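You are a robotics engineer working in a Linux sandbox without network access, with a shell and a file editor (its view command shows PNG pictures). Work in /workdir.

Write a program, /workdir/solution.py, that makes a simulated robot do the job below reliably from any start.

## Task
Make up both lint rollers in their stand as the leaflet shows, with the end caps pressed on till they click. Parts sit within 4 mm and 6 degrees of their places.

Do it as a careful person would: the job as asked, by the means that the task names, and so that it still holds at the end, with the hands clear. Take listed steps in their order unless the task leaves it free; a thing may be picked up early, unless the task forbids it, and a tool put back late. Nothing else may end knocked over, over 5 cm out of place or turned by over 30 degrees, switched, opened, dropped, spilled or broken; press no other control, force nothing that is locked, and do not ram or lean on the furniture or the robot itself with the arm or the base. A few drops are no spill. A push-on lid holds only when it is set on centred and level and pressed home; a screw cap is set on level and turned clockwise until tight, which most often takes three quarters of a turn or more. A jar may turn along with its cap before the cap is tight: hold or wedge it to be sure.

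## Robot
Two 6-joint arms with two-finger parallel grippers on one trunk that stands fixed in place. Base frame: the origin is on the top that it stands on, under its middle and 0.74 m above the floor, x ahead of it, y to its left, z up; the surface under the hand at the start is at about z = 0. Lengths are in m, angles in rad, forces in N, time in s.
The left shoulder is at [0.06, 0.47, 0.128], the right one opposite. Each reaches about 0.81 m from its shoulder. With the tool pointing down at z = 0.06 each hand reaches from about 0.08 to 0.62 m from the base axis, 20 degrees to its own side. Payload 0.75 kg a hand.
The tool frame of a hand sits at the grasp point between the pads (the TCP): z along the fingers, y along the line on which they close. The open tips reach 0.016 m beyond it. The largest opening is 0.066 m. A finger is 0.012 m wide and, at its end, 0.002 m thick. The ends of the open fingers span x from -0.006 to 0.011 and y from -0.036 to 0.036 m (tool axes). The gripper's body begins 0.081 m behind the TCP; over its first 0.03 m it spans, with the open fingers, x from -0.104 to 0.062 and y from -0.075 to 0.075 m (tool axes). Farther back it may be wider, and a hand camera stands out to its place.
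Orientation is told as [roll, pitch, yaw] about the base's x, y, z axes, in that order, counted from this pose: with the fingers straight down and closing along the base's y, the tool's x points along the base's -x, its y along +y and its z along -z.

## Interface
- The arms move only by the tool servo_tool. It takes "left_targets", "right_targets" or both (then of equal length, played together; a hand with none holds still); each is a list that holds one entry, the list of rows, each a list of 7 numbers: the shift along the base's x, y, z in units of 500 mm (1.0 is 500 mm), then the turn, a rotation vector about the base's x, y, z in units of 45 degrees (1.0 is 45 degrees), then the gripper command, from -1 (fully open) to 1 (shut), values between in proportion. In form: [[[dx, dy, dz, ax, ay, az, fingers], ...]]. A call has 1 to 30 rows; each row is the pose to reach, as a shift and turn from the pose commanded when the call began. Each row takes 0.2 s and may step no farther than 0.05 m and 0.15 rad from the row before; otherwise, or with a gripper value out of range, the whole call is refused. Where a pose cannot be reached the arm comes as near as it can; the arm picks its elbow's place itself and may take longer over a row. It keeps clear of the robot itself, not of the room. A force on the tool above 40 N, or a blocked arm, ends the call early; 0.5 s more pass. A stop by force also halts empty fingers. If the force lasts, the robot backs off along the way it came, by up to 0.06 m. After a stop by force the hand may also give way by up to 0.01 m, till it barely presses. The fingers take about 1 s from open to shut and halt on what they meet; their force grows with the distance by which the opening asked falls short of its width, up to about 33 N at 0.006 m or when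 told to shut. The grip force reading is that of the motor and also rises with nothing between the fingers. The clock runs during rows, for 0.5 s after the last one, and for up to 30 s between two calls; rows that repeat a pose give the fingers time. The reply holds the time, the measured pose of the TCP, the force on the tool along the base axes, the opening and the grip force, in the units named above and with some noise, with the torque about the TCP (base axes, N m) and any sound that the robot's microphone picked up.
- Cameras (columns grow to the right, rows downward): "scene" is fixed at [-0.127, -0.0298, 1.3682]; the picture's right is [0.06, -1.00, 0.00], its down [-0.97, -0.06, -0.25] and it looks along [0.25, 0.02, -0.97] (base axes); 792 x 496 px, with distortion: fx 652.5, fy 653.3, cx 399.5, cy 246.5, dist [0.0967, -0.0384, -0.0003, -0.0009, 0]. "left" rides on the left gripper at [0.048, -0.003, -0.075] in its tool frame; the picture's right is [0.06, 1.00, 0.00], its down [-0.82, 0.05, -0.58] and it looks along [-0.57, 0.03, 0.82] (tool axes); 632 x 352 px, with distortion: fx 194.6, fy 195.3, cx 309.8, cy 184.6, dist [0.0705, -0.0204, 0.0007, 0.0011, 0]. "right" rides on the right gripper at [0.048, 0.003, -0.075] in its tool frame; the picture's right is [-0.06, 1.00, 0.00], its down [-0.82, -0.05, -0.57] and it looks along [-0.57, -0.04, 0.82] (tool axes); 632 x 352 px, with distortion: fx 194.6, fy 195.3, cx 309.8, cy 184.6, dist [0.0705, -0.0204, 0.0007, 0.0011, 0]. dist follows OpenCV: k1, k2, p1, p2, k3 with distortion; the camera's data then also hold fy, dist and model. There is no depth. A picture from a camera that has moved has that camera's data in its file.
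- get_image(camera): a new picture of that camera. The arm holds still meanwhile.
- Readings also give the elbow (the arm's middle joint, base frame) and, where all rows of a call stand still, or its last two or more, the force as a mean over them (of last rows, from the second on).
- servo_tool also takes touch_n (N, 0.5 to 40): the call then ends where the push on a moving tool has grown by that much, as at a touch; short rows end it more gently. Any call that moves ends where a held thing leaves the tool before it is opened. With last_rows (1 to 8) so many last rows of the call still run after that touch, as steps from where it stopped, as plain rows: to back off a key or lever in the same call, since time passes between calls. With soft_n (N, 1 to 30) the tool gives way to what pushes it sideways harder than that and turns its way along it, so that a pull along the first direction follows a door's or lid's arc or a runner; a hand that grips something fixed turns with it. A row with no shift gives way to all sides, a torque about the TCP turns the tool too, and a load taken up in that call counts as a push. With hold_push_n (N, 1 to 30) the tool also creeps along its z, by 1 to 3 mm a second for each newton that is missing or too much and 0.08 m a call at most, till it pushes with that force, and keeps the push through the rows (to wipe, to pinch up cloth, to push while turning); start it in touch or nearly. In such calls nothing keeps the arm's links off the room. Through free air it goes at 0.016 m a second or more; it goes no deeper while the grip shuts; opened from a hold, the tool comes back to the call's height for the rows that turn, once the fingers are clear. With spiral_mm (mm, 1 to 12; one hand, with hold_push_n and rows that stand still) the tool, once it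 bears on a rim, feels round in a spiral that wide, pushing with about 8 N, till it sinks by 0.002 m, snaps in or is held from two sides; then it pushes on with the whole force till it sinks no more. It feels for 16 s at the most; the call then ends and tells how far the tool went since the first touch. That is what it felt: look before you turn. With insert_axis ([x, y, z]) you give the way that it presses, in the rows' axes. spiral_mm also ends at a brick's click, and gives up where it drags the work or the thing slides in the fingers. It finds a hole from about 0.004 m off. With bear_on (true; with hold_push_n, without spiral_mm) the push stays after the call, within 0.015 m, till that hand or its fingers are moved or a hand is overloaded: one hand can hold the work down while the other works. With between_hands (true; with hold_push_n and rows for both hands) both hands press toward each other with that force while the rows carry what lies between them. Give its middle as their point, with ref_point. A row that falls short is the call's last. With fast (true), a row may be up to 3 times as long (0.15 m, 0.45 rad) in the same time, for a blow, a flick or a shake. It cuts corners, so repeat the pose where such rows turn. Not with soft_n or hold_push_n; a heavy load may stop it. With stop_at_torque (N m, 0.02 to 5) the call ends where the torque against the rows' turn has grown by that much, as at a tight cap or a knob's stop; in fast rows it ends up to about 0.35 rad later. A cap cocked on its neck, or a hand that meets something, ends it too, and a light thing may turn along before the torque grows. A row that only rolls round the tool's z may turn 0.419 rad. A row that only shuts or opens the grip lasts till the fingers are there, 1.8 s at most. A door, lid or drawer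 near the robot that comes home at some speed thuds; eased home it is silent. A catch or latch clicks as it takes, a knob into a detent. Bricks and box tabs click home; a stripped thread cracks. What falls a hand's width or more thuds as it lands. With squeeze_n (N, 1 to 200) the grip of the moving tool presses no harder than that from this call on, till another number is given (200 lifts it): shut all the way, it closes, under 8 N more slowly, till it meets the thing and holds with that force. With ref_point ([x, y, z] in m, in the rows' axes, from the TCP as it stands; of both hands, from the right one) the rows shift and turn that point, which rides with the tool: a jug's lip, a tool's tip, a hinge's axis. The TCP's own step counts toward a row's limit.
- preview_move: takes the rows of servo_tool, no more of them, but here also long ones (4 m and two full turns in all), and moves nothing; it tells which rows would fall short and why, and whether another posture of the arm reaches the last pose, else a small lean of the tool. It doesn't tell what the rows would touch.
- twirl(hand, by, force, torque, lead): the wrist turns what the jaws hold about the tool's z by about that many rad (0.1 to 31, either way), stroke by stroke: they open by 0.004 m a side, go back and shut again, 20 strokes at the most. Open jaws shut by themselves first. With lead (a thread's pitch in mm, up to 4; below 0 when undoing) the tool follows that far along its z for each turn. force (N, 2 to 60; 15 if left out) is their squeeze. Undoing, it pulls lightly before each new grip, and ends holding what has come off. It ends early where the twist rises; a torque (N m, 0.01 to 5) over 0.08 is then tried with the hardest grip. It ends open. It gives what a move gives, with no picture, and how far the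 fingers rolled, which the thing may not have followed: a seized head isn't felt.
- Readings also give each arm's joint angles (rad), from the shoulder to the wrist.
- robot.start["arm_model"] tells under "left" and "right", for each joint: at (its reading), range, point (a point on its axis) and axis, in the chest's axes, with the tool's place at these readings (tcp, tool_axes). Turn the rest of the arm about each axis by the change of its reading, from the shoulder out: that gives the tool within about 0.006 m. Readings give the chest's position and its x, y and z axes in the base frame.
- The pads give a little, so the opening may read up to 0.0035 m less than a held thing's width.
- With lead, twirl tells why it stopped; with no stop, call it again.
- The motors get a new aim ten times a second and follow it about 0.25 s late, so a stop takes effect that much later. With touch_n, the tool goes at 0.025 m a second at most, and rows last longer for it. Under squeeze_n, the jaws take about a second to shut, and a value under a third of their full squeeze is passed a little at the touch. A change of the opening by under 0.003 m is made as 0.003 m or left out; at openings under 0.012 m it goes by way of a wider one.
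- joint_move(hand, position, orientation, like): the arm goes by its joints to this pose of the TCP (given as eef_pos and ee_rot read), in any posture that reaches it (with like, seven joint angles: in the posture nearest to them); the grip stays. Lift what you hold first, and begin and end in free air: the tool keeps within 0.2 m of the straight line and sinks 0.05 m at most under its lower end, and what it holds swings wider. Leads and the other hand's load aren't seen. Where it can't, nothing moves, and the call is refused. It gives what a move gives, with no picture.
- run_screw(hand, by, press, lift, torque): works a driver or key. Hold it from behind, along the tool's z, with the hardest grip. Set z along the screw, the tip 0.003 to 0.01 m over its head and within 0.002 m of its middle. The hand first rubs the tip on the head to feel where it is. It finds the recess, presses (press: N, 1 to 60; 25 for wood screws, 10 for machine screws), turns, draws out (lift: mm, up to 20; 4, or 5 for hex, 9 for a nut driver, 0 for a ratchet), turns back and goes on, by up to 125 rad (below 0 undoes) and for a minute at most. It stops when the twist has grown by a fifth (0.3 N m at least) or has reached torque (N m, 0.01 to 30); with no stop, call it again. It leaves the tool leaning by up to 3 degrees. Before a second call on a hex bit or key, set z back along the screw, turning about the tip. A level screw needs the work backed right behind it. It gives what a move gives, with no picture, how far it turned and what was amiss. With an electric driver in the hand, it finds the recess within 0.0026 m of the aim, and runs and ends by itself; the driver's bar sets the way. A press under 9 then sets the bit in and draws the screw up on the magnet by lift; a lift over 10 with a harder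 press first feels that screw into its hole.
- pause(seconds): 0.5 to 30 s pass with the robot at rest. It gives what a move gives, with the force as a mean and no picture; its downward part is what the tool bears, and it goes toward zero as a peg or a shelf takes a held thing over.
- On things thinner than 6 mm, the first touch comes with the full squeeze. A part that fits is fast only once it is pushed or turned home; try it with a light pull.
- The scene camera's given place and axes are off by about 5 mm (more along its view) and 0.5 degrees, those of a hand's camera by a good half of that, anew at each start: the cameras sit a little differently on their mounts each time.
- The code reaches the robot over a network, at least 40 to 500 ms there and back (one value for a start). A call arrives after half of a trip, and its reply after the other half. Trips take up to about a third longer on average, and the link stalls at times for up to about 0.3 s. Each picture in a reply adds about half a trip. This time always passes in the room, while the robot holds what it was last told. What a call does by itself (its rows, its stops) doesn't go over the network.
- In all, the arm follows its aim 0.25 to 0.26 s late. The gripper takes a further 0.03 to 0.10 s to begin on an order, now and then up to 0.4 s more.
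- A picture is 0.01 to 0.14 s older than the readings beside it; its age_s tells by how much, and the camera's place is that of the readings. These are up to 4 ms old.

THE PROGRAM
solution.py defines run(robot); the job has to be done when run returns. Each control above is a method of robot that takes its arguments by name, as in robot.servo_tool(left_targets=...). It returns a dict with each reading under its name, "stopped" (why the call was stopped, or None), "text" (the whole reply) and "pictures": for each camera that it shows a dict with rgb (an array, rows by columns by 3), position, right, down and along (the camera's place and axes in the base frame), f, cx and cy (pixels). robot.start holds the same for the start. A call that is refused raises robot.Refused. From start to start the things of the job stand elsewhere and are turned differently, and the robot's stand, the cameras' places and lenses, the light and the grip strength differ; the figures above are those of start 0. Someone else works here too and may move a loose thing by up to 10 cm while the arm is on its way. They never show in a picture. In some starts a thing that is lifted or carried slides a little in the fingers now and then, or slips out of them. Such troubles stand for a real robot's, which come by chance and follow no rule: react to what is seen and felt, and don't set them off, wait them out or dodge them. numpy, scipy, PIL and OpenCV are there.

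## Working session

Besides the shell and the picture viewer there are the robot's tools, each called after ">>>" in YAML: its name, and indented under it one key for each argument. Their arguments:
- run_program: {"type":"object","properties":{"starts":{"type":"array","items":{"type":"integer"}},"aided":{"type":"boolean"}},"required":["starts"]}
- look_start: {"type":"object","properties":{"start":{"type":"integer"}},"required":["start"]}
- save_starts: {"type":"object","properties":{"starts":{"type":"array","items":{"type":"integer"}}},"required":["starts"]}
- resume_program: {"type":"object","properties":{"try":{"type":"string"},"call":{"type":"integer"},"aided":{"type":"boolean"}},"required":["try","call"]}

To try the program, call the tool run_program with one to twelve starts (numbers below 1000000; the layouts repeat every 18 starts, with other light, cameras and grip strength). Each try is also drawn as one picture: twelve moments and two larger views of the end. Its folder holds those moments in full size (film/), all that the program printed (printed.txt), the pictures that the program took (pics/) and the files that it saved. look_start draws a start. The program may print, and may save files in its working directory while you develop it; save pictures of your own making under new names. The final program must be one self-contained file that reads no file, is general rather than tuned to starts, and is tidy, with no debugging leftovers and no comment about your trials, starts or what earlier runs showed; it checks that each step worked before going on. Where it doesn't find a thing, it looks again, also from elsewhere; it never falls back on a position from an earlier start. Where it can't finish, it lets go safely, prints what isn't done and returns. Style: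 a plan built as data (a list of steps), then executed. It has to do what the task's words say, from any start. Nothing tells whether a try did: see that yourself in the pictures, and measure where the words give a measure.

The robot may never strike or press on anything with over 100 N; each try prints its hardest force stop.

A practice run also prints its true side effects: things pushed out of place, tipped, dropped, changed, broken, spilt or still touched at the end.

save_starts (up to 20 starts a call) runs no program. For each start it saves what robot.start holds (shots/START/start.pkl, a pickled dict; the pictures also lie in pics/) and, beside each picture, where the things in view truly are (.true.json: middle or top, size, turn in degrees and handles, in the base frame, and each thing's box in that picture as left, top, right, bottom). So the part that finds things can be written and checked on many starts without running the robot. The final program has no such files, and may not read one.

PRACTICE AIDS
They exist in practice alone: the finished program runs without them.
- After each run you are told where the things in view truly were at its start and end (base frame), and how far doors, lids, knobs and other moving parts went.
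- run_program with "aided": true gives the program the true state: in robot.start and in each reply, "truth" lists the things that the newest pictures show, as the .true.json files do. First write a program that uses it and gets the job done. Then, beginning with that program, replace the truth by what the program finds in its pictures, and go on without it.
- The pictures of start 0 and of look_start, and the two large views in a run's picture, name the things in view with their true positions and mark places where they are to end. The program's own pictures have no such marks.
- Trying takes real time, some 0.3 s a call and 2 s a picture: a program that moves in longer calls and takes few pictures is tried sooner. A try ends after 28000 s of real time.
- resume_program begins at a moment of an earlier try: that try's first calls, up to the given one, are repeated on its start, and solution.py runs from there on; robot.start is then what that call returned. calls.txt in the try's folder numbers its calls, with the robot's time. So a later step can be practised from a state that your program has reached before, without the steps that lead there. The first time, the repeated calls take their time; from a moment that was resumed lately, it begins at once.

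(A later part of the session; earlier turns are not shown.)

>>> run_program:
  starts: [255,256,257,258,259,260,261,262,263]

```text
start 255: the program ran to its end; ended at 636 s after 463 calls; force stops 0; side effects: none; picture: runs/038_start255/film.png
truly, at the start (base frame, m): pink roller handle middle [0.362, -0.181, 0.03], turned -90.0 degrees; short sticky roll middle [0.325, -0.369, 0.032], turned 31.0 degrees; white roller handle middle [0.367, 0.219, 0.037], turned -90.0 degrees; blue spool middle [0.269, 0.336, 0.059], turned 16.0 degrees; long sticky roll middle [0.268, 0.12, 0.058], turned 26.0 degrees; clear roller cover middle [0.406, -0.272, 0.073], turned -56.0 degrees; pink end cap middle [0.526, -0.324, 0.008], turned -2.0 degrees; white end cap middle [0.497, 0.315, 0.016], turned -146.0 degrees; roller stand middle [0.365, 0.018, 0.031], turned -90.0 degrees; red felt board middle [0.365, 0.018, 0.019], turned -90.0 degrees; lint roller leaflet middle [0.631, 0.02, 0.133], turned -91.0 degrees; pink t-shirt middle [0.434, -0.506, 0.041], its own corners (two of the hem, then the upper outer ends) [[0.515, -0.51, 0.006], [0.429, -0.529, 0.006], [0.413, -0.424, 0.015], [0.492, -0.565, 0.01]], the middle of its top edge [0.339, -0.453, 0.006], 16% lying open; small washing tub middle [0.44, -0.502, 0.045], turned 90.0 degrees
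truly, at the end (base frame, m): pink roller handle middle [0.366, -0.028, 0.094], turned -42.0 degrees; short sticky roll middle [0.365, -0.028, 0.128], turned 120.0 degrees; white roller handle middle [0.365, 0.061, 0.128], turned 152.0 degrees; blue spool middle [0.365, 0.06, 0.179], turned -76.0 degrees; long sticky roll middle [0.365, 0.06, 0.178], turned -18.0 degrees; clear roller cover middle [0.365, 0.061, 0.188], turned 34.0 degrees; pink end cap middle [0.366, -0.028, 0.17], turned 117.0 degrees; white end cap middle [0.365, 0.061, 0.239], turned 147.0 degrees; pink t-shirt middle [0.434, -0.506, 0.041], its own corners (two of the hem, then the upper outer ends) [[0.515, -0.51, 0.006], [0.429, -0.529, 0.006], [0.413, -0.424, 0.015], [0.492, -0.565, 0.01]], the middle of its top edge [0.339, -0.453, 0.006], 16% lying open; small washing tub middle [0.44, -0.502, 0.045], turned 90.0 degrees; roller stand middle [0.365, 0.018, 0.031], turned -90.0 degrees; red felt board middle [0.365, 0.018, 0.019], turned -90.0 degrees
Both rollers are made up.

start 256: the program ran to its end; ended at 216 s after 190 calls; force stops 0; side effects: none; picture: runs/038_start256/film.png
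truly, at the start (base frame, m): pink roller handle middle [0.363, -0.131, 0.03], turned -90.0 degrees; short sticky roll middle [0.28, 0.106, 0.04], turned -70.0 degrees; white roller handle middle [0.367, 0.269, 0.037], turned -90.0 degrees; blue spool middle [0.352, 0.393, 0.059], turned -144.0 degrees; long sticky roll middle [0.45, 0.373, 0.058], turned 137.0 degrees; clear roller cover middle [0.131, -0.176, 0.025], turned -86.0 degrees; pink end cap middle [0.427, -0.253, 0.016], turned -171.0 degrees; white end cap middle [0.201, 0.305, 0.008], turned -40.0 degrees; roller stand middle [0.365, 0.068, 0.031], turned -90.0 degrees; red felt board middle [0.365, 0.068, 0.019], turned -90.0 degrees; lint roller leaflet middle [0.627, 0.111, 0.133], turned -91.0 degrees; pink t-shirt middle [0.434, -0.456, 0.041], its own corners (two of the hem, then the upper outer ends) [[0.515, -0.459, 0.006], [0.429, -0.479, 0.006], [0.414, -0.374, 0.015], [0.492, -0.515, 0.01]], the middle of its top edge [0.339, -0.402, 0.006], 16% lying open; small washing tub middle [0.44, -0.452, 0.045], turned 90.0 degrees
truly, at the end (base frame, m): pink roller handle middle [0.363, -0.131, 0.03], turned -90.0 degrees; short sticky roll middle [0.28, 0.106, 0.04], turned -70.0 degrees; white roller handle middle [0.367, 0.269, 0.037], turned -90.0 degrees; blue spool middle [0.352, 0.393, 0.059], turned -144.0 degrees; long sticky roll middle [0.45, 0.373, 0.058], turned 137.0 degrees; clear roller cover middle [0.131, -0.176, 0.025], turned -86.0 degrees; pink end cap middle [0.427, -0.253, 0.016], turned -171.0 degrees; white end cap middle [0.201, 0.305, 0.008], turned -40.0 degrees; pink t-shirt middle [0.434, -0.456, 0.041], its own corners (two of the hem, then the upper outer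 ends) [[0.515, -0.459, 0.006], [0.429, -0.479, 0.006], [0.414, -0.374, 0.015], [0.492, -0.515, 0.01]], the middle of its top edge [0.339, -0.402, 0.006], 16% lying open; small washing tub middle [0.44, -0.452, 0.045], turned 90.0 degrees; roller stand middle [0.365, 0.068, 0.031], turned -90.0 degrees; lint roller leaflet middle [0.627, 0.111, 0.133], turned -91.0 degrees; red felt board middle [0.365, 0.068, 0.019], turned -90.0 degrees
Stopped, as the board, the cover, the leaflet, the long roll, the pink cap, the pink handle, the short roll, the spool, the stand, the tub, the white cap, the white handle cannot be found. Not fitted: pink handle, short roll, pink cap, white handle, spool, long roll, white cap, cover.

start 257: the program ran to its end; ended at 655 s after 519 calls; force stops 0; side effects: none; picture: runs/038_start257/film.png
truly, at the start (base frame, m): pink roller handle middle [0.263, -0.231, 0.03], turned -90.0 degrees; short sticky roll middle [0.335, -0.304, 0.04], turned 138.0 degrees; white roller handle middle [0.267, 0.169, 0.037], turned -90.0 degrees; blue spool middle [0.137, -0.064, 0.059], turned -120.0 degrees; long sticky roll middle [0.494, 0.277, 0.019], turned 96.0 degrees; clear roller cover middle [0.293, -0.379, 0.073], turned -135.0 degrees; pink end cap middle [0.153, -0.126, 0.016], turned 139.0 degrees; white end cap middle [0.171, 0.302, 0.016], turned 88.0 degrees; roller stand middle [0.265, -0.032, 0.031], turned -90.0 degrees; lint roller leaflet middle [0.53, -0.093, 0.133], turned -90.0 degrees; red felt board middle [0.265, -0.032, 0.019], turned -90.0 degrees
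truly, at the end (base frame, m): pink roller handle middle [0.264, -0.077, 0.094], turned -9.0 degrees; short sticky roll middle [0.265, -0.077, 0.128], turned -147.0 degrees; white roller handle middle [0.265, 0.01, 0.128], turned -162.0 degrees; long sticky roll middle [0.265, 0.012, 0.178], turned 134.0 degrees; clear roller cover middle [0.265, 0.011, 0.188], turned -52.0 degrees; pink end cap middle [0.264, -0.077, 0.17], turned 93.0 degrees; white end cap middle [0.265, 0.01, 0.239], turned -19.0 degrees; pink t-shirt middle [0.334, -0.556, 0.041], its own corners (two of the hem, then the upper outer ends) [[0.415, -0.56, 0.006], [0.329, -0.579, 0.006], [0.314, -0.474, 0.015], [0.392, -0.615, 0.01]], the middle of its top edge [0.239, -0.503, 0.006], 16% lying open; small washing tub middle [0.34, -0.552, 0.045], turned 90.0 degrees; lint roller leaflet middle [0.53, -0.093, 0.133], turned -90.0 degrees; roller stand middle [0.265, -0.031, 0.031], turned -90.0 degrees; red felt board middle [0.265, -0.032, 0.019], turned -90.0 degrees
With the cover: the stand has been moved.
With the cover: the cover has slid.
Both rollers are made up.

start 258: the program ran to its end; ended at 610 s after 492 calls; force stops 0; side effects: none; picture: runs/038_start258/film.png
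truly, at the start (base frame, m): pink roller handle middle [0.362, -0.131, 0.03], turned -90.0 degrees; short sticky roll middle [0.497, -0.167, 0.04], turned -138.0 degrees; white roller handle middle [0.367, 0.269, 0.037], turned -90.0 degrees; blue spool middle [0.462, 0.407, 0.059], turned 116.0 degrees; long sticky roll middle [0.583, 0.347, 0.02], turned 91.0 degrees; clear roller cover middle [0.266, -0.003, 0.073], turned 111.0 degrees; pink end cap middle [0.315, -0.195, 0.016], turned 83.0 degrees; white end cap middle [0.246, 0.372, 0.016], turned -57.0 degrees; roller stand middle [0.365, 0.068, 0.031], turned -90.0 degrees; red felt board middle [0.365, 0.068, 0.019], turned -90.0 degrees; lint roller leaflet middle [0.635, 0.068, 0.133], turned -90.0 degrees; pink t-shirt middle [0.434, -0.456, 0.041], its own corners (two of the hem, then the upper outer ends) [[0.515, -0.46, 0.006], [0.429, -0.479, 0.006], [0.413, -0.374, 0.015], [0.492, -0.515, 0.01]], the middle of its top edge [0.339, -0.403, 0.006], 16% lying open
truly, at the end (base frame, m): pink roller handle middle [0.365, 0.022, 0.094], turned -20.0 degrees; short sticky roll middle [0.366, 0.022, 0.128], turned -75.0 degrees; white roller handle middle [0.365, 0.11, 0.128], turned -135.0 degrees; blue spool middle [0.365, 0.11, 0.179], turned 18.0 degrees; long sticky roll middle [0.365, 0.11, 0.178], turned 118.0 degrees; clear roller cover middle [0.366, 0.109, 0.188], turned 115.0 degrees; pink end cap middle [0.365, 0.022, 0.17], turned 23.0 degrees; white end cap middle [0.365, 0.11, 0.239], turned -178.0 degrees; pink t-shirt middle [0.434, -0.456, 0.041], its own corners (two of the hem, then the upper outer ends) [[0.515, -0.46, 0.006], [0.429, -0.479, 0.006], [0.413, -0.374, 0.015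], [0.492, -0.515, 0.01]], the middle of its top edge [0.339, -0.403, 0.006], 16% lying open; small washing tub middle [0.44, -0.452, 0.045], turned 90.0 degrees; roller stand middle [0.365, 0.068, 0.031], turned -90.0 degrees; red felt board middle [0.365, 0.068, 0.019], turned -90.0 degrees; lint roller leaflet middle [0.635, 0.068, 0.133], turned -90.0 degrees
Both rollers are made up.

start 259: the program ran to its end; ended at 592 s after 494 calls; force stops 0; side effects: none; picture: runs/038_start259/film.png
truly, at the start (base frame, m): pink roller handle middle [0.363, -0.131, 0.03], turned -90.0 degrees; short sticky roll middle [0.562, -0.267, 0.016], turned 91.0 degrees; white roller handle middle [0.367, 0.269, 0.037], turned -90.0 degrees; blue spool middle [0.504, 0.41, 0.059], turned 33.0 degrees; long sticky roll middle [0.378, 0.369, 0.058], turned -34.0 degrees; clear roller cover middle [0.314, -0.211, 0.073], turned -52.0 degrees; pink end cap middle [0.203, 0.129, 0.008], turned 114.0 degrees; white end cap middle [0.213, 0.308, 0.013], turned -6.0 degrees; roller stand middle [0.365, 0.068, 0.031], turned -90.0 degrees; red felt board middle [0.365, 0.068, 0.019], turned -90.0 degrees; lint roller leaflet middle [0.622, 0.091, 0.133], turned -89.0 degrees
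truly, at the end (base frame, m): pink roller handle middle [0.366, 0.022, 0.094], turned -99.0 degrees; short sticky roll middle [0.365, 0.023, 0.128], turned 14.0 degrees; white roller handle middle [0.365, 0.11, 0.128], turned -163.0 degrees; long sticky roll middle [0.366, 0.109, 0.178], turned -125.0 degrees; clear roller cover middle [0.366, 0.11, 0.188], turned -6.0 degrees; pink end cap middle [0.366, 0.022, 0.17], turned 128.0 degrees; white end cap middle [0.365, 0.11, 0.239], turned 115.0 degrees; pink t-shirt middle [0.434, -0.456, 0.041], its own corners (two of the hem, then the upper outer ends) [[0.515, -0.459, 0.006], [0.429, -0.479, 0.006], [0.414, -0.374, 0.015], [0.492, -0.515, 0.01]], the middle of its top edge [0.339, -0.402, 0.006], 16% lying open; small washing tub middle [0.44, -0.452, 0.045], turned 90.0 degrees; roller stand middle [0.365, 0.068, 0.031], turned -90.0 degrees; lint roller leaflet middle [0.622, 0.091, 0.133], turned -89.0 degrees; red felt board middle [0.365, 0.068, 0.019], turned -90.0 degrees
Both rollers are made up.

start 260: the program ran to its end; ended at 584 s after 446 calls; force stops 0; side effects: none; picture: runs/038_start260/film.png
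truly, at the start (base frame, m): pink roller handle middle [0.313, -0.231, 0.03], turned -90.0 degrees; short sticky roll middle [0.221, -0.112, 0.04], turned 155.0 degrees; white roller handle middle [0.317, 0.169, 0.037], turned -90.0 degrees; blue spool middle [0.228, -0.02, 0.059], turned 97.0 degrees; long sticky roll middle [0.208, 0.061, 0.058], turned 49.0 degrees; clear roller cover middle [0.286, -0.309, 0.073], turned 160.0 degrees; pink end cap middle [0.466, -0.322, 0.013], turned -165.0 degrees; white end cap middle [0.172, -0.043, 0.015], turned -97.0 degrees; roller stand middle [0.315, -0.032, 0.031], turned -90.0 degrees; red felt board middle [0.315, -0.032, 0.019], turned -90.0 degrees; lint roller leaflet middle [0.585, -0.032, 0.133], turned -90.0 degrees; pink t-shirt middle [0.384, -0.556, 0.041], its own corners (two of the hem, then the upper outer ends) [[0.465, -0.56, 0.006], [0.379, -0.579, 0.006], [0.364, -0.474, 0.015], [0.442, -0.615, 0.01]], the middle of its top edge [0.289, -0.503, 0.006], 16% lying open; small washing tub middle [0.39, -0.552, 0.045], turned 90.0 degrees
truly, at the end (base frame, m): pink roller handle middle [0.316, -0.078, 0.094], turned 53.0 degrees; short sticky roll middle [0.315, -0.078, 0.128], turned 172.0 degrees; white roller handle middle [0.315, 0.01, 0.128], turned -174.0 degrees; blue spool middle [0.314, 0.009, 0.179], turned 112.0 degrees; long sticky roll middle [0.314, 0.009, 0.178], turned 20.0 degrees; clear roller cover middle [0.314, 0.01, 0.188], turned -94.0 degrees; pink end cap middle [0.316, -0.078, 0.17], turned -121.0 degrees; white end cap middle [0.315, 0.01, 0.239], turned -22.0 degrees; pink t-shirt middle [0.384, -0.556, 0.041], its own corners (two of the hem, then the upper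 outer ends) [[0.465, -0.56, 0.006], [0.379, -0.579, 0.006], [0.364, -0.474, 0.015], [0.442, -0.615, 0.01]], the middle of its top edge [0.289, -0.503, 0.006], 16% lying open; small washing tub middle [0.39, -0.552, 0.045], turned 90.0 degrees; roller stand middle [0.315, -0.032, 0.031], turned -90.0 degrees; lint roller leaflet middle [0.585, -0.032, 0.133], turned -90.0 degrees; red felt board middle [0.315, -0.032, 0.019], turned -90.0 degrees
Both rollers are made up.

start 261: the program ran to its end; ended at 654 s after 557 calls; force stops 0; side effects: none; picture: runs/038_start261/film.png
truly, at the start (base frame, m): pink roller handle middle [0.362, -0.181, 0.03], turned -90.0 degrees; short sticky roll middle [0.2, -0.147, 0.032], turned -164.0 degrees; white roller handle middle [0.367, 0.219, 0.037], turned -90.0 degrees; blue spool middle [0.246, 0.11, 0.059], turned 7.0 degrees; long sticky roll middle [0.144, 0.195, 0.019], turned 91.0 degrees; clear roller cover middle [0.43, -0.307, 0.073], turned 14.0 degrees; pink end cap middle [0.208, 0.012, 0.008], turned -99.0 degrees; white end cap middle [0.219, 0.296, 0.014], turned 9.0 degrees; roller stand middle [0.365, 0.018, 0.031], turned -90.0 degrees; red felt board middle [0.365, 0.018, 0.019], turned -90.0 degrees; lint roller leaflet middle [0.631, 0.034, 0.133], turned -90.0 degrees
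truly, at the end (base frame, m): pink roller handle middle [0.366, -0.028, 0.094], turned -23.0 degrees; short sticky roll middle [0.365, -0.027, 0.128], turned -148.0 degrees; white roller handle middle [0.364, 0.06, 0.128], turned 155.0 degrees; long sticky roll middle [0.365, 0.059, 0.178], turned -46.0 degrees; clear roller cover middle [0.364, 0.06, 0.188], turned 43.0 degrees; pink end cap middle [0.366, -0.028, 0.17], turned -69.0 degrees; white end cap middle [0.364, 0.06, 0.239], turned 129.0 degrees; pink t-shirt middle [0.434, -0.506, 0.041], its own corners (two of the hem, then the upper outer ends) [[0.515, -0.51, 0.006], [0.429, -0.529, 0.006], [0.413, -0.424, 0.015], [0.492, -0.565, 0.01]], the middle of its top edge [0.339, -0.453, 0.006], 16% lying open; small washing tub middle [0.44, -0.502, 0.045], turned 90.0 degrees; roller stand middle [0.365, 0.018, 0.031], turned -90.0 degrees; red felt board middle [0.365, 0.018, 0.019], turned -90.0 degrees; lint roller leaflet middle [0.631, 0.034, 0.133], turned -90.0 degrees
With the cover: the cover is not where it was.
Both rollers are made up.

start 262: the program ran to its end; ended at 577 s after 481 calls; force stops 0; side effects: none; picture: runs/038_start262/film.png
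truly, at the start (base frame, m): pink roller handle middle [0.263, -0.181, 0.03], turned -90.0 degrees; short sticky roll middle [0.38, -0.304, 0.04], turned 90.0 degrees; white roller handle middle [0.267, 0.219, 0.037], turned -90.0 degrees; blue spool middle [0.213, 0.353, 0.059], turned 100.0 degrees; long sticky roll middle [0.365, 0.448, 0.019], turned -176.0 degrees; clear roller cover middle [0.183, -0.042, 0.073], turned 96.0 degrees; pink end cap middle [0.298, -0.262, 0.016], turned 18.0 degrees; white end cap middle [0.118, 0.244, 0.014], turned 101.0 degrees; roller stand middle [0.265, 0.018, 0.031], turned -90.0 degrees; red felt board middle [0.265, 0.018, 0.019], turned -90.0 degrees; lint roller leaflet middle [0.535, 0.018, 0.133], turned -90.0 degrees; pink t-shirt middle [0.334, -0.506, 0.041], its own corners (two of the hem, then the upper outer ends) [[0.415, -0.51, 0.006], [0.329, -0.529, 0.006], [0.314, -0.424, 0.015], [0.392, -0.565, 0.01]], the middle of its top edge [0.239, -0.453, 0.006], 16% lying open; small washing tub middle [0.34, -0.502, 0.045], turned 90.0 degrees
truly, at the end (base frame, m): pink roller handle middle [0.265, -0.028, 0.094], turned -24.0 degrees; short sticky roll middle [0.265, -0.027, 0.128], turned -149.0 degrees; white roller handle middle [0.265, 0.059, 0.128], turned -128.0 degrees; blue spool middle [0.265, 0.06, 0.179], turned 13.0 degrees; long sticky roll middle [0.264, 0.06, 0.178], turned 165.0 degrees; clear roller cover middle [0.266, 0.059, 0.188], turned 113.0 degrees; pink end cap middle [0.265, -0.028, 0.17], turned 74.0 degrees; white end cap middle [0.265, 0.059, 0.239], turned -153.0 degrees; pink t-shirt middle [0.334, -0.506, 0.041], its own corners (two of the hem, then the upper outer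 ends) [[0.415, -0.51, 0.006], [0.329, -0.529, 0.006], [0.314, -0.424, 0.015], [0.392, -0.565, 0.01]], the middle of its top edge [0.239, -0.453, 0.006], 16% lying open; small washing tub middle [0.34, -0.502, 0.045], turned 90.0 degrees; lint roller leaflet middle [0.535, 0.018, 0.133], turned -90.0 degrees; roller stand middle [0.265, 0.018, 0.031], turned -90.0 degrees
Both rollers are made up.

start 263: the program ran to its end; ended at 595 s after 466 calls; force stops 0; side effects: none; picture: runs/038_start263/film.png
truly, at the start (base frame, m): pink roller handle middle [0.313, -0.231, 0.03], turned -90.0 degrees; short sticky roll middle [0.424, -0.414, 0.032], turned -68.0 degrees; white roller handle middle [0.317, 0.169, 0.037], turned -90.0 degrees; blue spool middle [0.224, 0.287, 0.059], turned 50.0 degrees; long sticky roll middle [0.151, 0.298, 0.05], turned -47.0 degrees; clear roller cover middle [0.32, -0.414, 0.065], turned -123.0 degrees; pink end cap middle [0.165, -0.13, 0.013], turned 118.0 degrees; white end cap middle [0.4, 0.356, 0.008], turned 154.0 degrees; roller stand middle [0.315, -0.032, 0.031], turned -90.0 degrees; red felt board middle [0.315, -0.032, 0.019], turned -90.0 degrees; lint roller leaflet middle [0.575, 0.001, 0.133], turned -89.0 degrees
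truly, at the end (base frame, m): pink roller handle middle [0.316, -0.077, 0.094], turned -71.0 degrees; short sticky roll middle [0.316, -0.077, 0.128], turned 50.0 degrees; white roller handle middle [0.316, 0.01, 0.128], turned -127.0 degrees; long sticky roll middle [0.316, 0.01, 0.178], turned -137.0 degrees; clear roller cover middle [0.315, 0.009, 0.188], turned -2.0 degrees; pink end cap middle [0.316, -0.077, 0.17], turned 30.0 degrees; white end cap middle [0.316, 0.01, 0.239], turned 48.0 degrees; pink t-shirt middle [0.384, -0.556, 0.041], its own corners (two of the hem, then the upper outer ends) [[0.465, -0.56, 0.006], [0.379, -0.579, 0.006], [0.364, -0.474, 0.015], [0.442, -0.615, 0.01]], the middle of its top edge [0.289, -0.503, 0.006], 16% lying open; small washing tub middle [0.39, -0.552, 0.045], turned 90.0 degrees; roller stand middle [0.315, -0.032, 0.031], turned -90.0 degrees; red felt board middle [0.315, -0.032, 0.019], turned -90.0 degrees; lint roller leaflet middle [0.575, 0.001, 0.133], turned -89.0 degrees
Both rollers are made up.
```

View /workdir/runs/038_start256/film.png

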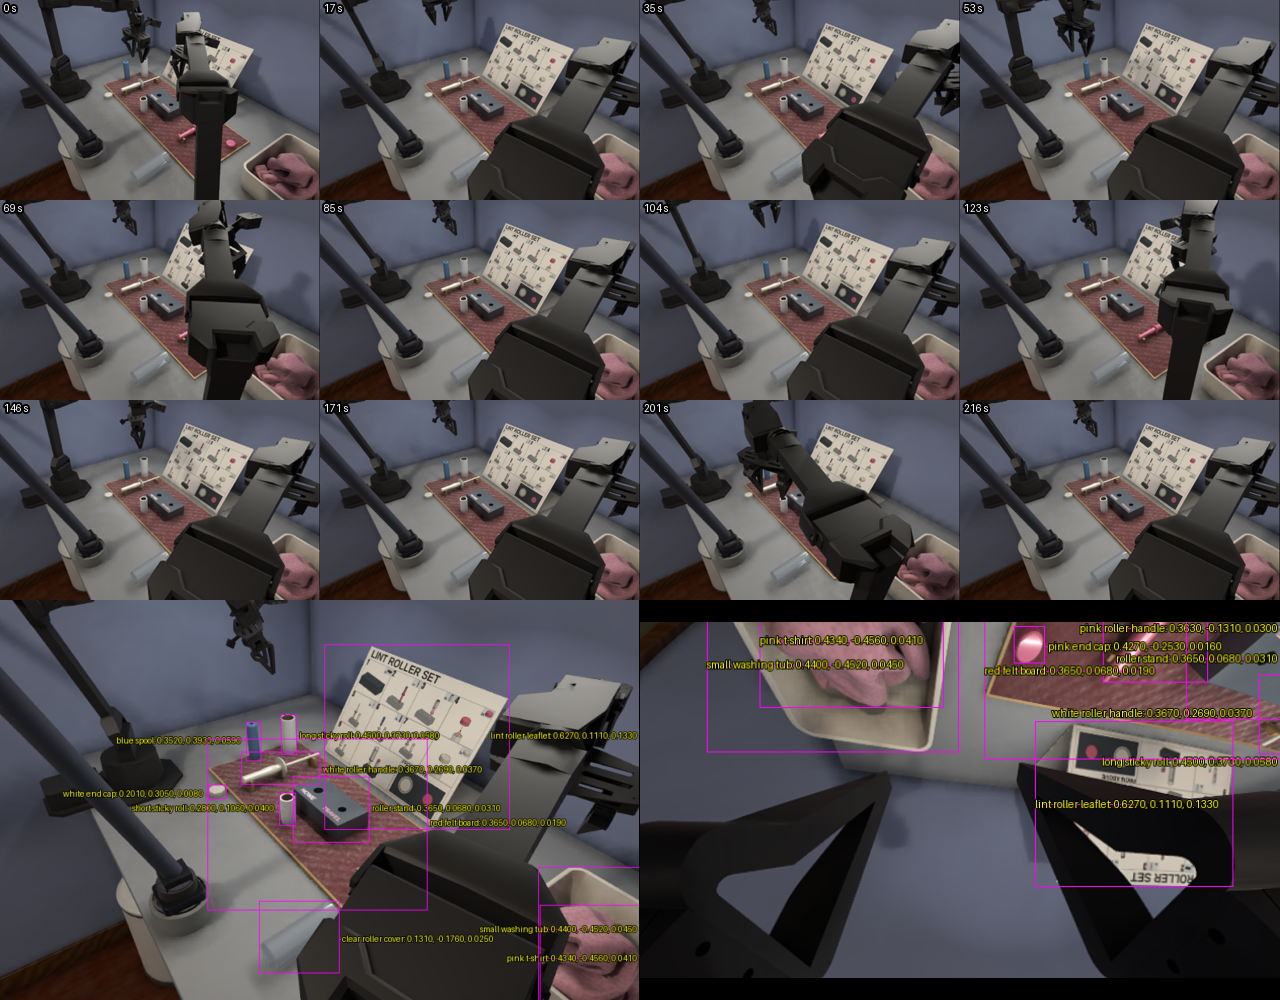

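```bash
cd /workdir && ls parts && ls runs/038_start256/pics | grep png | tr '\n' ' ' && cat parts/70*.py
```

```text
10_geometry.py
20_shapes.py
30_fit.py
40_kinematics.py
50_arm.py
60_planning.py
70_search.py
75_bench.py
80_work.py
000_left.png 000_right.png 000_scene.png 008_left.png 010_left.png 013_left.png 017_left.png 020_left.png 023_left.png 027_right.png 029_right.png 031_right.png 036_right.png 038_right.png 042_right.png 043_scene.png 046_left.png 050_left.png 054_left.png 060_left.png 063_left.png 068_left.png 072_right.png 075_right.png 077_right.png 082_right.png 086_right.png 089_right.png 090_scene.png 094_left.png 096_left.png 098_left.png 103_left.png 108_left.png 113_left.png 117_right.png 120_right.png 123_right.png 128_right.png 130_right.png 134_right.png 135_scene.png 138_left.png 141_left.png 143_left.png 148_left.png 151_left.png 154_left.png 158_right.png 161_right.png 163_right.png 169_right.png 171_right.png 174_right.png 175_scene.png 177_left.png 181_left.png 184_left.png 190_left.png 192_left.png 195_left.png 198_right.png 201_right.png 204_right.png 209_right.png 211_right.png 216_right.png 217_scene.png # ---------------------------------------------------------------------------------------------
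# Searching the bench for things
# ---------------------------------------------------------------------------------------------

CORNER, EXTENT = np.array([-0.1, -0.72]), np.array([0.9, 1.44])     # the part of the top that is searched
NEAR_BOARD = 0.23
CAPS = ("pink cap", "white cap")

# A way for a thing to rest: its pose at the origin; the mix of the logarithms of red, green and blue in which it then
# stands out from the ground; and heights at which it does. An upright roll also stands out by the hole in its top.
Rest = namedtuple("Rest", "pose tint heights")
WHITE, PINK, AZURE, HAZE, HOLE = (1, 1, -0.5), (1.6, -1.2, 0.4), (-1, 0, 1), (-2, 0, 3), (-0.5, 0, 0)


def lying(name, tint, height=None, rise=0):
    """On its side, with its middle at a height and its axis rising by an angle (degrees)."""
    height = height or PARTS[name].radius
    return Rest(shifted(spun(1, (90 - rise) * DEG), Z * height) @ pose(p=-Z * PARTS[name].height / 2), tint, [height])


RESTS = {
    "board": [Rest(pose(), (1, -1, 0), [0.003])],
    "stand": [Rest(pose(), (-1, 1, 0), [0.006, 0.023, 0.04])],
    "leaflet": [Rest(spun(1, 29.3 * DEG), (0, 2, -1), [0.01, 0.09, 0.17, 0.25])],
    "tub": [Rest(pose(), WHITE, [0.085])],
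    "spool": [Rest(pose(), AZURE, [0.02, 0.06, 0.098]), lying("spool", AZURE)],
    "pink handle": [lying("pink handle", PINK, *way) for way in ((0.0174, 7), (0.022, 0), (0.0176, -6))],
    "pink cap": [Rest(pose(), PINK, [0.01]), lying("pink cap", PINK)],
    "white handle": [lying("white handle", WHITE, *way) for way in ((0.027, 8.5), (0.0295, 0), (0.0245, -11))],
    "long roll": [Rest(pose(), WHITE, [0.02, 0.07]), Rest(pose(), HOLE, [0.1]), lying("long roll", WHITE)],
    "short roll": [Rest(pose(), WHITE, [0.015, 0.04]), Rest(pose(), HOLE, [0.064]), lying("short roll", WHITE)],
    "white cap": [Rest(pose(), WHITE, [0.01]), lying("white cap", WHITE)],
    "cover": [Rest(pose(), HAZE, [0.04, 0.085, 0.127]), lying("cover", HAZE)],
}


def lattice(corner, counts, cell, z):
    x, y = np.indices(counts) * cell
    return np.stack([x + corner[0], y + corner[1], 0 * x + z], -1)


def against_ground(view, known, board):
    """How each pixel differs from the bare ground behind it, in the logarithm of each colour; a fourth channel
    weighs it, with nothing for what is known already and little for a view whose pose is unsure."""
    pixels = lattice((1, 1), view.size // 3, 3, 0)[..., :2].swapaxes(0, 1)
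    rays = view.rays(pixels).reshape(*pixels.shape[:2], 3)
    ends = view.eye + rays * np.minimum((view.eye[2] - Board.height) / np.maximum(-rays[..., 2:], 1e-3), 3)
    seen = cv2.erode(np.uint8(view.shows(ends, known)), np.ones((3, 3))) > 0
    zones = np.digitize(board.distance(flat(ends)), [-0.006, 0.002, NEAR_BOARD]) if board else 0 * seen
    colours, ground = view.sample(pixels), np.zeros(ends.shape, np.float32)
    for zone in range(3):
        if (seen & (zones == zone)).any():
            ground[zones >= zone] = np.median(colours[seen & (zones == zone)], axis=0)
    ground, seen = (cv2.resize(np.float32(image), tuple(view.size)) for image in (ground, seen))
    return np.dstack([np.log((view.rgb + 12) / (ground + 12)), seen * (1 if view.placed else 0.15)])


def stencil(thing, tint, spots, cell):
    """Weights for the spots of a layer: above 0 where a thing has the tint, below 0 just round that."""
    if tint == HOLE:
        beyond = (length(flat(spots)) - thing.shape.radius) / cell
        inside, round_it, against = np.clip(-0.9 - beyond, 0, 1), np.exp(-((beyond + 0.4) / 0.75) ** 2), 1
    else:
        beyond = thing.distance(spots) / cell
        inside, round_it, against = np.clip(0.5 - beyond, 0, 1), (beyond > 0.3) & (beyond < 3.5), 0.85
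    return inside / inside.sum() - against * round_it / round_it.sum()


def candidates(images, name, rest, board):
    """Likely poses for a thing that rests in one way. The views are laid over each other at some heights; there its
    tint has to stand out inside its outline, and not round it."""
    thing = Thing(name, rest.pose)
    size = length(flat(apply(thing.T, thing.shape.corners))).max()
    cell = max(size / 35, 0.004)
    half = int(size / cell) + 4
    yaws = np.arange(0.0, 360, 360 if name in PARTS and thing.axis[2] > 0.9 else np.clip(150 // half, 3, 10))
    turns = [cv2.getRotationMatrix2D((half, half), yaw, 1) for yaw in yaws]
    cells, scores = lattice(CORNER, (EXTENT / cell).astype(int), cell, 0), 0
    for z in rest.heights:
        seen = np.array([view.sample(view.project(cells + Z * (z + 0.006)), image) for view, image in images.items()])
        tints, weights = np.tanh(seen[..., :3] @ np.float32(rest.tint) / 0.35), seen[..., 3]
        layer = (tints * weights).sum(0) / (weights.sum(0) + 1)
        spots = lattice(-half * cell * LEVEL, (2 * half + 1,) * 2, cell, z)
        pattern = stencil(thing, rest.tint, spots, cell) / len(rest.heights)
        scores += np.array([cv2.filter2D(layer, -1, cv2.warpAffine(pattern, turn, pattern.shape)) for turn in turns])
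        layers.append(layer * 0.7 + 0.3); del layers[:-9]  # dev
    if board:
        scores *= board.distance(cells) < NEAR_BOARD
        cells[..., 2] = Board.height * (board.distance(cells) < 0) * (name != "leaflet")
    peaks = np.argwhere((scores == ndimage.maximum_filter(scores, 7, mode="wrap")) & (scores > 0.4 * scores.max()))
    return [(scores[k, i, j], shifted(spun(2, yaws[k] * DEG), cells[i, j]) @ rest.pose)
            for k, i, j in peaks[np.argsort(-scores[tuple(peaks.T)])][:6]]


layers = []  # dev


def likeness(views, thing, others):
    """How like a thing the views are where it is taken to be, by edges and by colour, and on how many samples."""
    share, count = support(views, thing, others)
    if thing.name in PARTS:
        outlines = [Outline(view, thing, others) for view in views]
        sides = [outline.sides(outline.view)[:, outline.cue == thing.shape.cue]
                 for outline in outlines if thing.shape.cue in outline.cue]
        if sides:
            inner, outer = np.hstack(sides)
            likeness.hue = np.median(inner @ [1, -1, 0])  # dev
            if thing.shape.clear:
                share += 0.25 * np.mean(np.tanh((inner - outer) @ HAZE / 0.1) * (outer @ AZURE < 0.2))
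            elif (np.median(inner @ [1, -1, 0]) > REDDISH) != (thing.shape.cue == RED):
                share /= 2
    return share, count


def vanished(outline, view, others):
    """Whether a later view from the same place has lost the contrast that there was across an outline. Brightness
    counts for little, as shadows come and go, and the stand's holes for nothing, as they get filled."""
    lasting = (outline.cue != DARK) | (outline.thing.name != "stand")
    seen = lasting & view.shows(outline.points, [other for other in others if other.name != outline.thing.name])
    if seen.sum() < max(20, 0.35 * lasting.sum()):
        return False
    before, after = (np.subtract(*outline.sides(each))[seen] @ (np.eye(3) - 0.8 / 3) for each in (outline.view, view))
    gauge = before / (length(before) ** 2 + 0.08 ** 2)[:, None]
    kept, full = (np.clip((gauge * each).sum(1), -1, 1) for each in (after, before))
    note("kept", outline.thing.name, kept.sum() / full.sum(), full.sum(), seen.sum()) if kept.sum() < vanished.show * full.sum() else 0  # dev
    return kept.sum() < full.sum() / 3


vanished.show = 0.5  # dev


def astride(part, board):
    """Whether a part may be resting partly on the board and partly beside it."""
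    return np.ptp(np.sign(board.distance(flat(apply(part.world, part.shape.corners))))) > 0


def footings(part, board, margin=4 * MM):
    """The poses in which an upright part can stand about where it is: on the board, beside it, astride its edge."""
    place, radius = flat(part.middle), part.shape.radius
    local = apply(inv(board.world), place)[:2]
    beyond, side = max(zip(np.abs(local) - Board.half, (0, 1)))
    tilt = Board.height / (radius + np.clip(beyond - 2 * MM, 0, radius))
    axis = board.world[:3, side] * np.sign(local[side]) * tilt + Z * np.sqrt(1 - tilt ** 2)
    tilted = axis_pose(place - flat(axis) * part.shape.height / 2 + Z * radius * tilt, axis)
    ways = (pose(p=place + Z * Board.height), -1, 0), (tilted, 0, radius), (pose(p=place), radius, 1)
    return [T for T, least, most in ways if least - margin < beyond < most + margin]


def fit_resting(views, thing, others, board, leeways):
    """Fits a thing that rests on the ground, within each of several leeways; on the board's edge it may be tilted."""
    corners, freedoms, starts = thing.shape.corners, [[LEVEL, Z]], None
    if thing.name in PARTS and thing.axis[2] > 0.8:
        starts = footings(thing, board)
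    elif thing.name in PARTS and astride(thing, board):
        freedoms.append([(1, 1, 0.7), (1.5, 1.5, 1)])
    size = length(corners - corners.mean(0)).max()
    spreads = [leeway * np.divide(freedom, [[1], [size]]) for leeway, freedom in product(leeways, freedoms)]
    best_fit(views, thing, others, spreads, corners.mean(0), starts)


def tint_at(view, part, points, tint, others):
    """How much of a tint a view has at some points of a part; NaN where it does not show them."""
    points = apply(part.world, np.vstack(points))
    seen = view.shows(points, others)
    if seen.mean() < 0.4:
        return np.nan
    return np.median(np.log(view.sample(view.project(points[seen])[None]) + 12) @ tint)


def closedness(views, part, height, others):
    """Whether an end of the cover or of a cap looks closed (above 0) or open (below 0). A cap's open end has a dark
    socket. The cover's open end shows one layer of its bluish plastic, where the wall beside it shows two."""
    votes, end, outward, ring = [0.0], Z * height, Z if height else -Z, spokes(36)
    for view in views:
        eye = apply(inv(part.world), view.eye) - end
        if part.shape.clear:
            near = ring[ring @ unit(flat(eye)) > 0.6] * part.shape.radius
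            here = [end + ring * radius for radius in (0.008, 0.014, 0.02)]
            there = [end + near - outward * depth for depth in (0.006, 0.012, 0.018, 0.024)]
            tint, least = np.multiply(AZURE, 3), -0.02
        else:
            here, there, tint, least = [end + ring * 0.0015], [end + ring * 0.01], np.ones(3) / 3, -0.12
        vote = tint_at(view, part, here, tint, others) - tint_at(view, part, there, tint, others) - least
        if outward @ unit(eye) > 0.45 and np.isfinite(vote):
            votes.append(np.clip(vote, -0.1, 0.1) / length(eye))
    note("closedness", part.name, height, np.array(votes) * 100)  # dev
    return sum(votes)


def turn_right_way(views, part, others):
    """Takes the end of a part that looks closed for its top."""
    others = [other for other in others if other is not part]
    if closedness(views, part, 0, others) > closedness(views, part, part.shape.height, others):
        part.T = part.T @ reversal(part)


def dropped_into(seat, views, known):
    """The part that belongs in a seat, if the views show it there; or None."""
    part, placed = copy(seat), [view for view in views if view.placed]
    best_fit(placed, part, known, [([MM, MM, 2 * MM], LEVEL * DEG)], Z * part.shape.height / 2)
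    note("in seat", part.name, *likeness(placed, part, known))  # dev
    return part if likeness(placed, part, known)[0] > 0.44 else None


def locate(views, name, known, board, last_seen=None):
    """The thing of that name where the views show it best, or None."""
    def tried(score, start, leeways):
        thing = Thing(name, start)
        fit_resting(placed, thing, known, board, leeways if name in PARTS else wide)
        share, count = likeness(placed, thing, known)
        has_room = name not in PARTS or min(other.distance(thing.middle) for other in known) > 4 * MM
        return (share * count / (count + 40) + 0.3 * score) * has_room, score, thing

    images = {view: against_ground(view, known, board) for view in views}
    placed, wide = [view for view in views if view.placed], [4 * MM, 12 * MM]
    results = [tried(*candidate, [4 * MM] if rank else wide) for rest in RESTS[name]
               for rank, candidate in enumerate(candidates(images, name, rest, board))]
    results += [tried(0.3, last_seen.T, [2 * MM])] if last_seen else []
    results += [tried(score, thing.T, [2 * MM, 5 * MM]) for _, score, thing in sorted(results, key=first)[-2:]]
    merit, _, best = max(results, key=first, default=(0, 0, None))
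    locate.results = [(r[0], r[2]) for r in results]  # dev
    if board and merit < 0.44:
        return None
    if name in CAPS:
        turn_right_way(placed, best, known)
    return best
```

```bash
cd /workdir && cmp solution.py final_v4.py && echo same && cat parts/75_bench.py
```

```text
same
# ---------------------------------------------------------------------------------------------
# The bench: what is known to stand where, and looking for it
# ---------------------------------------------------------------------------------------------


def post(name, T, *hull):
    return Thing(name, T, shape=Lathe([(z, radius) for *ends, radius in hull for z in ends], (), ANY, hull=hull))


TABLE = Thing("table", pose(), shape=Box([-2, -2, -1], [2, 2, 0]))
# The robot's fixed parts, and the bounds that keep its arms over its own footprint and below its head.
BODY = [post("mast", axis_pose([0, 0, 0.03], [-0.167, 0, 0.544]), (0, 570, 35)), post("foot", pose(), (0, 100, 53)),
        *(post("turret", pose(p=SHOULDER * [1, side, 0]), (0, 22, 112), (22, 160, 75)) for side in SIDES.values())]
BOUNDS = [Thing("bound", pose(), shape=Box(low, high))
          for low, high in (([-2, 0.58, -1], [2, 2, 2]), ([-2, -2, -1], [2, -0.58, 2]), ([-2, -2, 0.62], [2, 2, 2]))]
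# While something has not been found, the arms stay high and near.
UNSEEN = [Thing("unseen", pose(), shape=Box([near, -0.55, -1], [2, 0.55, top]))
          for near, top in ((0.05, 0.15), (0.46, 0.28), (0.59, 2))]
# Where the left hand looks over the bench from: place, heading and forward tilt (degrees); the right one mirrors it.
LOOKOUTS = np.array([(0.34, 0.26, 0.31, 0, 20), (0.14, 0.12, 0.31, -5, 3), (0.26, 0.12, 0.31, 0, 7),
                     (0.36, 0.22, 0.31, -75, 10), (0.36, 0.42, 0.31, -75, 0)])
# What lies in the tub and what props the leaflet up.
BULK = {"tub": Box([-0.125, -0.095, 0], [0.125, 0.095, 0.135]), "leaflet": Box([0.002, -0.21, 0], [0.1, 0.21, 0.3])}


def listed(names):
    return ", the ".join(sorted(names))


def fixtures_by(thing):
    """What stays behind where a thing is first seen: the rests under a handle, the wall behind the leaflet."""
    if thing.name.endswith("handle"):
        rest, heading = Box([-0.007, -0.022, 0], [0.007, 0.022, 0.037]), spun(2, np.arctan2(*thing.axis[1::-1]))
        places = thing.at(0.016), thing.at(thing.shape.height - 0.022)
        return [Thing("rest", shifted(heading, flat(place)), shape=rest) for place in places]
    if thing.name == "leaflet":
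        return [Thing("wall", pose(p=thing.at(0)), shape=Box([0.21, -2, -1], [2, 2, 2]))]
    return []


class Bench:
    def __init__(self, robot):
        self.robot = robot
        self.found, self.fixtures, self.outlines, self.seats, self.false_alarms = {}, {}, {}, {}, set()
        self.scene_pose, self.surveys = camera_pose(robot.start["pictures"]["scene"]), 0
        self.arms = [Arm(robot, side) for side in SIDES]
        for arm in self.arms:
            arm.find_fingers(robot.start["pictures"][arm.side])

    def other(self, arm):
        return self.arms[arm is self.arms[0]]

    @property
    def board(self):
        return self.found["board"]

    @property
    def stand(self):
        return self.found["stand"]

    @property
    def ground(self):
        return [TABLE, self.board]

    @property
    def loose(self):
        return [thing for thing in self.found.values() if thing is not self.board and not thing.parent]

    @property
    def things(self):
        return self.along_with(self.found.values())

    def along_with(self, things):
        """The things with all that belongs to them, and the robot's fixed parts."""
        bulk = [Thing(thing.name, pose(), thing, BULK[thing.name]) for thing in things if thing.name in BULK]
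        return [*things, *bulk, *sum(self.fixtures.values(), []), *BODY]

    def obstacles(self, *but):
        unseen = UNSEEN if len(self.found) < len(SHAPES) else []
        return [thing for thing in (*BOUNDS, TABLE, *self.things, *unseen) if thing not in but]

    def go(self, arm, joints, wary=False):
        """Brings an arm to joint angles, by a detour where it refuses the straight way. If wary, it looks before the
        last stretch whether things are still where they were."""
        if np.abs(joints - arm.joints).max() < 0.03:
            return
        other = self.other(arm)
        obstacles = [*self.obstacles(arm.held), as_obstacle(other, other.joints)]
        for detour in (False, True, True, True):
            path = [arm.joints, *route(arm, joints, obstacles, detour)]
            with suppress(Refusal):
                arm.follow(path[1:-1])
                if wary:
                    stretch = length((path[-2] - joints) * SWEEP)
                    arm.follow([joints + (path[-2] - joints) * 0.08 / stretch] if stretch > 0.11 else [])
                    self.check()
                return arm.follow([joints])
        raise Trouble(f"the {arm.side} arm refuses every way")

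    def park(self, arm):
        self.go(arm, parked(arm))

    def picture(self, camera):
        return self.robot.get_image(camera=camera)["pictures"][camera]

    def glance(self, arm, picture=None):
        view = arm.view_of(picture or self.picture(arm.side))
        view.robot_balls = self.other(arm).balls()
        return view

    def look(self, arm):
        view = self.glance(arm)
        was = view.T  # dev
        landmarks = [thing for name, thing in self.found.items() if not thing.parent and name not in ("tub", "cover")]
        if not arm.learn_from([view], landmarks, self.things):
            arm.learn_from([view], [thing for thing in landmarks if thing is not self.stand], self.things)
        note("look", arm.side, difference(view.T, was) * 1e3, view.placed, [np.round(support([view], t, self.things), 2).tolist() for t in (self.board, self.stand)])  # dev
        return view

    def overview(self, picture=None):
        view = View(picture or self.picture("scene"))
        centres, radii = map(np.concatenate, zip(*(arm.balls() for arm in self.arms)))
        view.T, view.placed, view.robot_balls = self.scene_pose, True, (centres, radii + 0.015)
        return view

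    def tour(self, arm, scatter):
        """Views of the bench from an arm's lookouts, or from near them; a hand that is not free looks from its rest."""
        lookouts = LOOKOUTS + scatter * random.uniform(-1, 1, LOOKOUTS.shape) * [0.04, 0.05, 0.01, 25, 10]
        *places, headings, tilts = (lookouts * [1, SIDES[arm.side], 1, SIDES[arm.side] * DEG, DEG]).T
        tools = shifted(spun(2, headings) @ spun(1, np.pi - tilts), np.transpose(places))
        joints, costs = rate(arm, tools[:, None], WIDEST, self.obstacles())
        views = []
        for lookout in (*joints[0, (costs[0] < 5) & (arm.held is None), 0], parked(arm)):
            self.go(arm, lookout)
            views.append(self.glance(arm))
        return views

    def find_board(self, scene, tours):
        """Finds the board roughly by its colour, then by where the hands' views of it put the two shoulders."""
        images = {view: against_ground(view, BODY, None) for view in (scene, *sum(tours, []))}
        for _, rough in candidates(images, "board", *RESTS["board"], None):
            arms = [arm.adrift(0.025) for arm in self.arms]
            if all(arm.learn_from(views, [Thing("board", rough)], BODY) for arm, views in zip(arms, tours)):
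                left, right = (flat(arm.base[:3, 3]) for arm in arms)
                trunk = pose(rot(swing(Y, left - right)), (left + right) / 2) @ pose(p=-X * SHOULDER)
                self.found["board"] = Thing("board", inv(trunk) @ rough)
                return self.place_scene(scene, [self.board])

    def place_scene(self, scene, landmarks):
        pivot = apply(inv(scene.T), self.board.at(0))
        Fit([scene], landmarks, [Loose(scene, (4 + 5 * length(pivot)) * MM, 0.6 * DEG, pivot)], self.things).best_of(3)
        self.scene_pose = scene.T

    def place(self, scene, tours):
        """Brings the views into one frame by the board, and tells whether that worked: at first for both arms, later
        for either."""
        if not self.found:
            self.find_board(scene, tours)
        enough = any if self.outlines else all
        return self.found and enough([arm.learn_from(views, [self.board], self.things)
                                      for arm, views in zip(self.arms, tours)])

    def gone(self, views, things):
        """The names of those of the things that the views do not show where they were."""
        def amiss(thing):
            share, count = likeness([view for view in views if view.placed], thing, self.things)
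            if share < 0.45 and count > 30: note("low", thing.name, share, count)  # dev
            return count > 30 and share < 0.3

        return {thing.name for thing in things if amiss(thing)}

    def moved(self, scene, *close_views):
        """The names of the things that have left their places since the last survey."""
        missing = {name for name, outline in self.outlines.items() if vanished(outline, scene, self.things)}
        return missing - self.false_alarms | self.gone(close_views, [self.stand])

    def check(self, *close_views):
        moved = self.moved(self.overview(), *close_views)
        if moved:
            raise Trouble(f"the {listed(moved)} has been moved")

    def search(self, scene, views, lost):
        """Looks for the lost things in the views; gives the names of those that it does not find."""
        def sure():
            return [thing for thing in self.found.values()
                    if not any(thing.rides_on(self.found.get(name)) for name in lost)]

        for name in [name for name in RESTS if name in lost]:
            known, last_seen = self.along_with(sure()), self.found[name] if name in self.outlines else None
            thing = locate([scene, *views], name, known, self.board, last_seen)
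            if not thing and name in self.seats:
                thing = dropped_into(self.seats[name], [scene, *views], known)
            if thing:
                note("found", name, thing.at(0) * 1e3, thing.axis, sorted(round(r[0], 2) for r in locate.results)[::-1][:5])  # dev
                if name == "stand" and thing.T[:, 0] @ self.found.get(name, thing).T[:, 0] < 0:
                    thing.T = thing.T @ spun(2, np.pi)
                self.fixtures.setdefault(name, fixtures_by(thing))
                entry = self.found.setdefault(name, thing)
                entry.T, entry.parent = thing.T, thing.parent
                lost = lost - {name}
            if thing and name not in PARTS:
                self.place_scene(scene, sure())
        return lost

    def survey(self, lost):
        """Looks over the bench till the lost things are found, each time from other places."""
        for _ in range(5):
            for arm in self.arms[::-1]:
                self.park(arm)
            tours, scene = [self.tour(arm, min(self.surveys, 1)) for arm in self.arms], self.overview()
            self.surveys += 1
            if self.place(scene, tours):
                views = sum(tours, [])
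                lost = self.search(scene, views, lost - {"board"} | self.gone([scene, *views], self.loose))
                if lost <= BULK.keys() & self.found:
                    self.outlines = {thing.name: Outline(scene, thing, self.things) for thing in self.loose}
                    return
        raise Trouble(f"the {listed(lost or {'board'})} cannot be found")

    def look_again(self, lost):
        """Sees what can be seen from where the hands are, so as not to brush what has moved; then surveys."""
        scene, views = self.overview(), [self.look(arm) for arm in self.arms]
        were = {name: self.found[name].middle for name in self.moved(scene, *views)}
        lost = lost.union(were)
        if lost:
            self.search(scene, views, lost)
            self.survey(lost)
        self.false_alarms |= {name for name, was in were.items() if length(self.found[name].middle - was) < 6 * MM}
```

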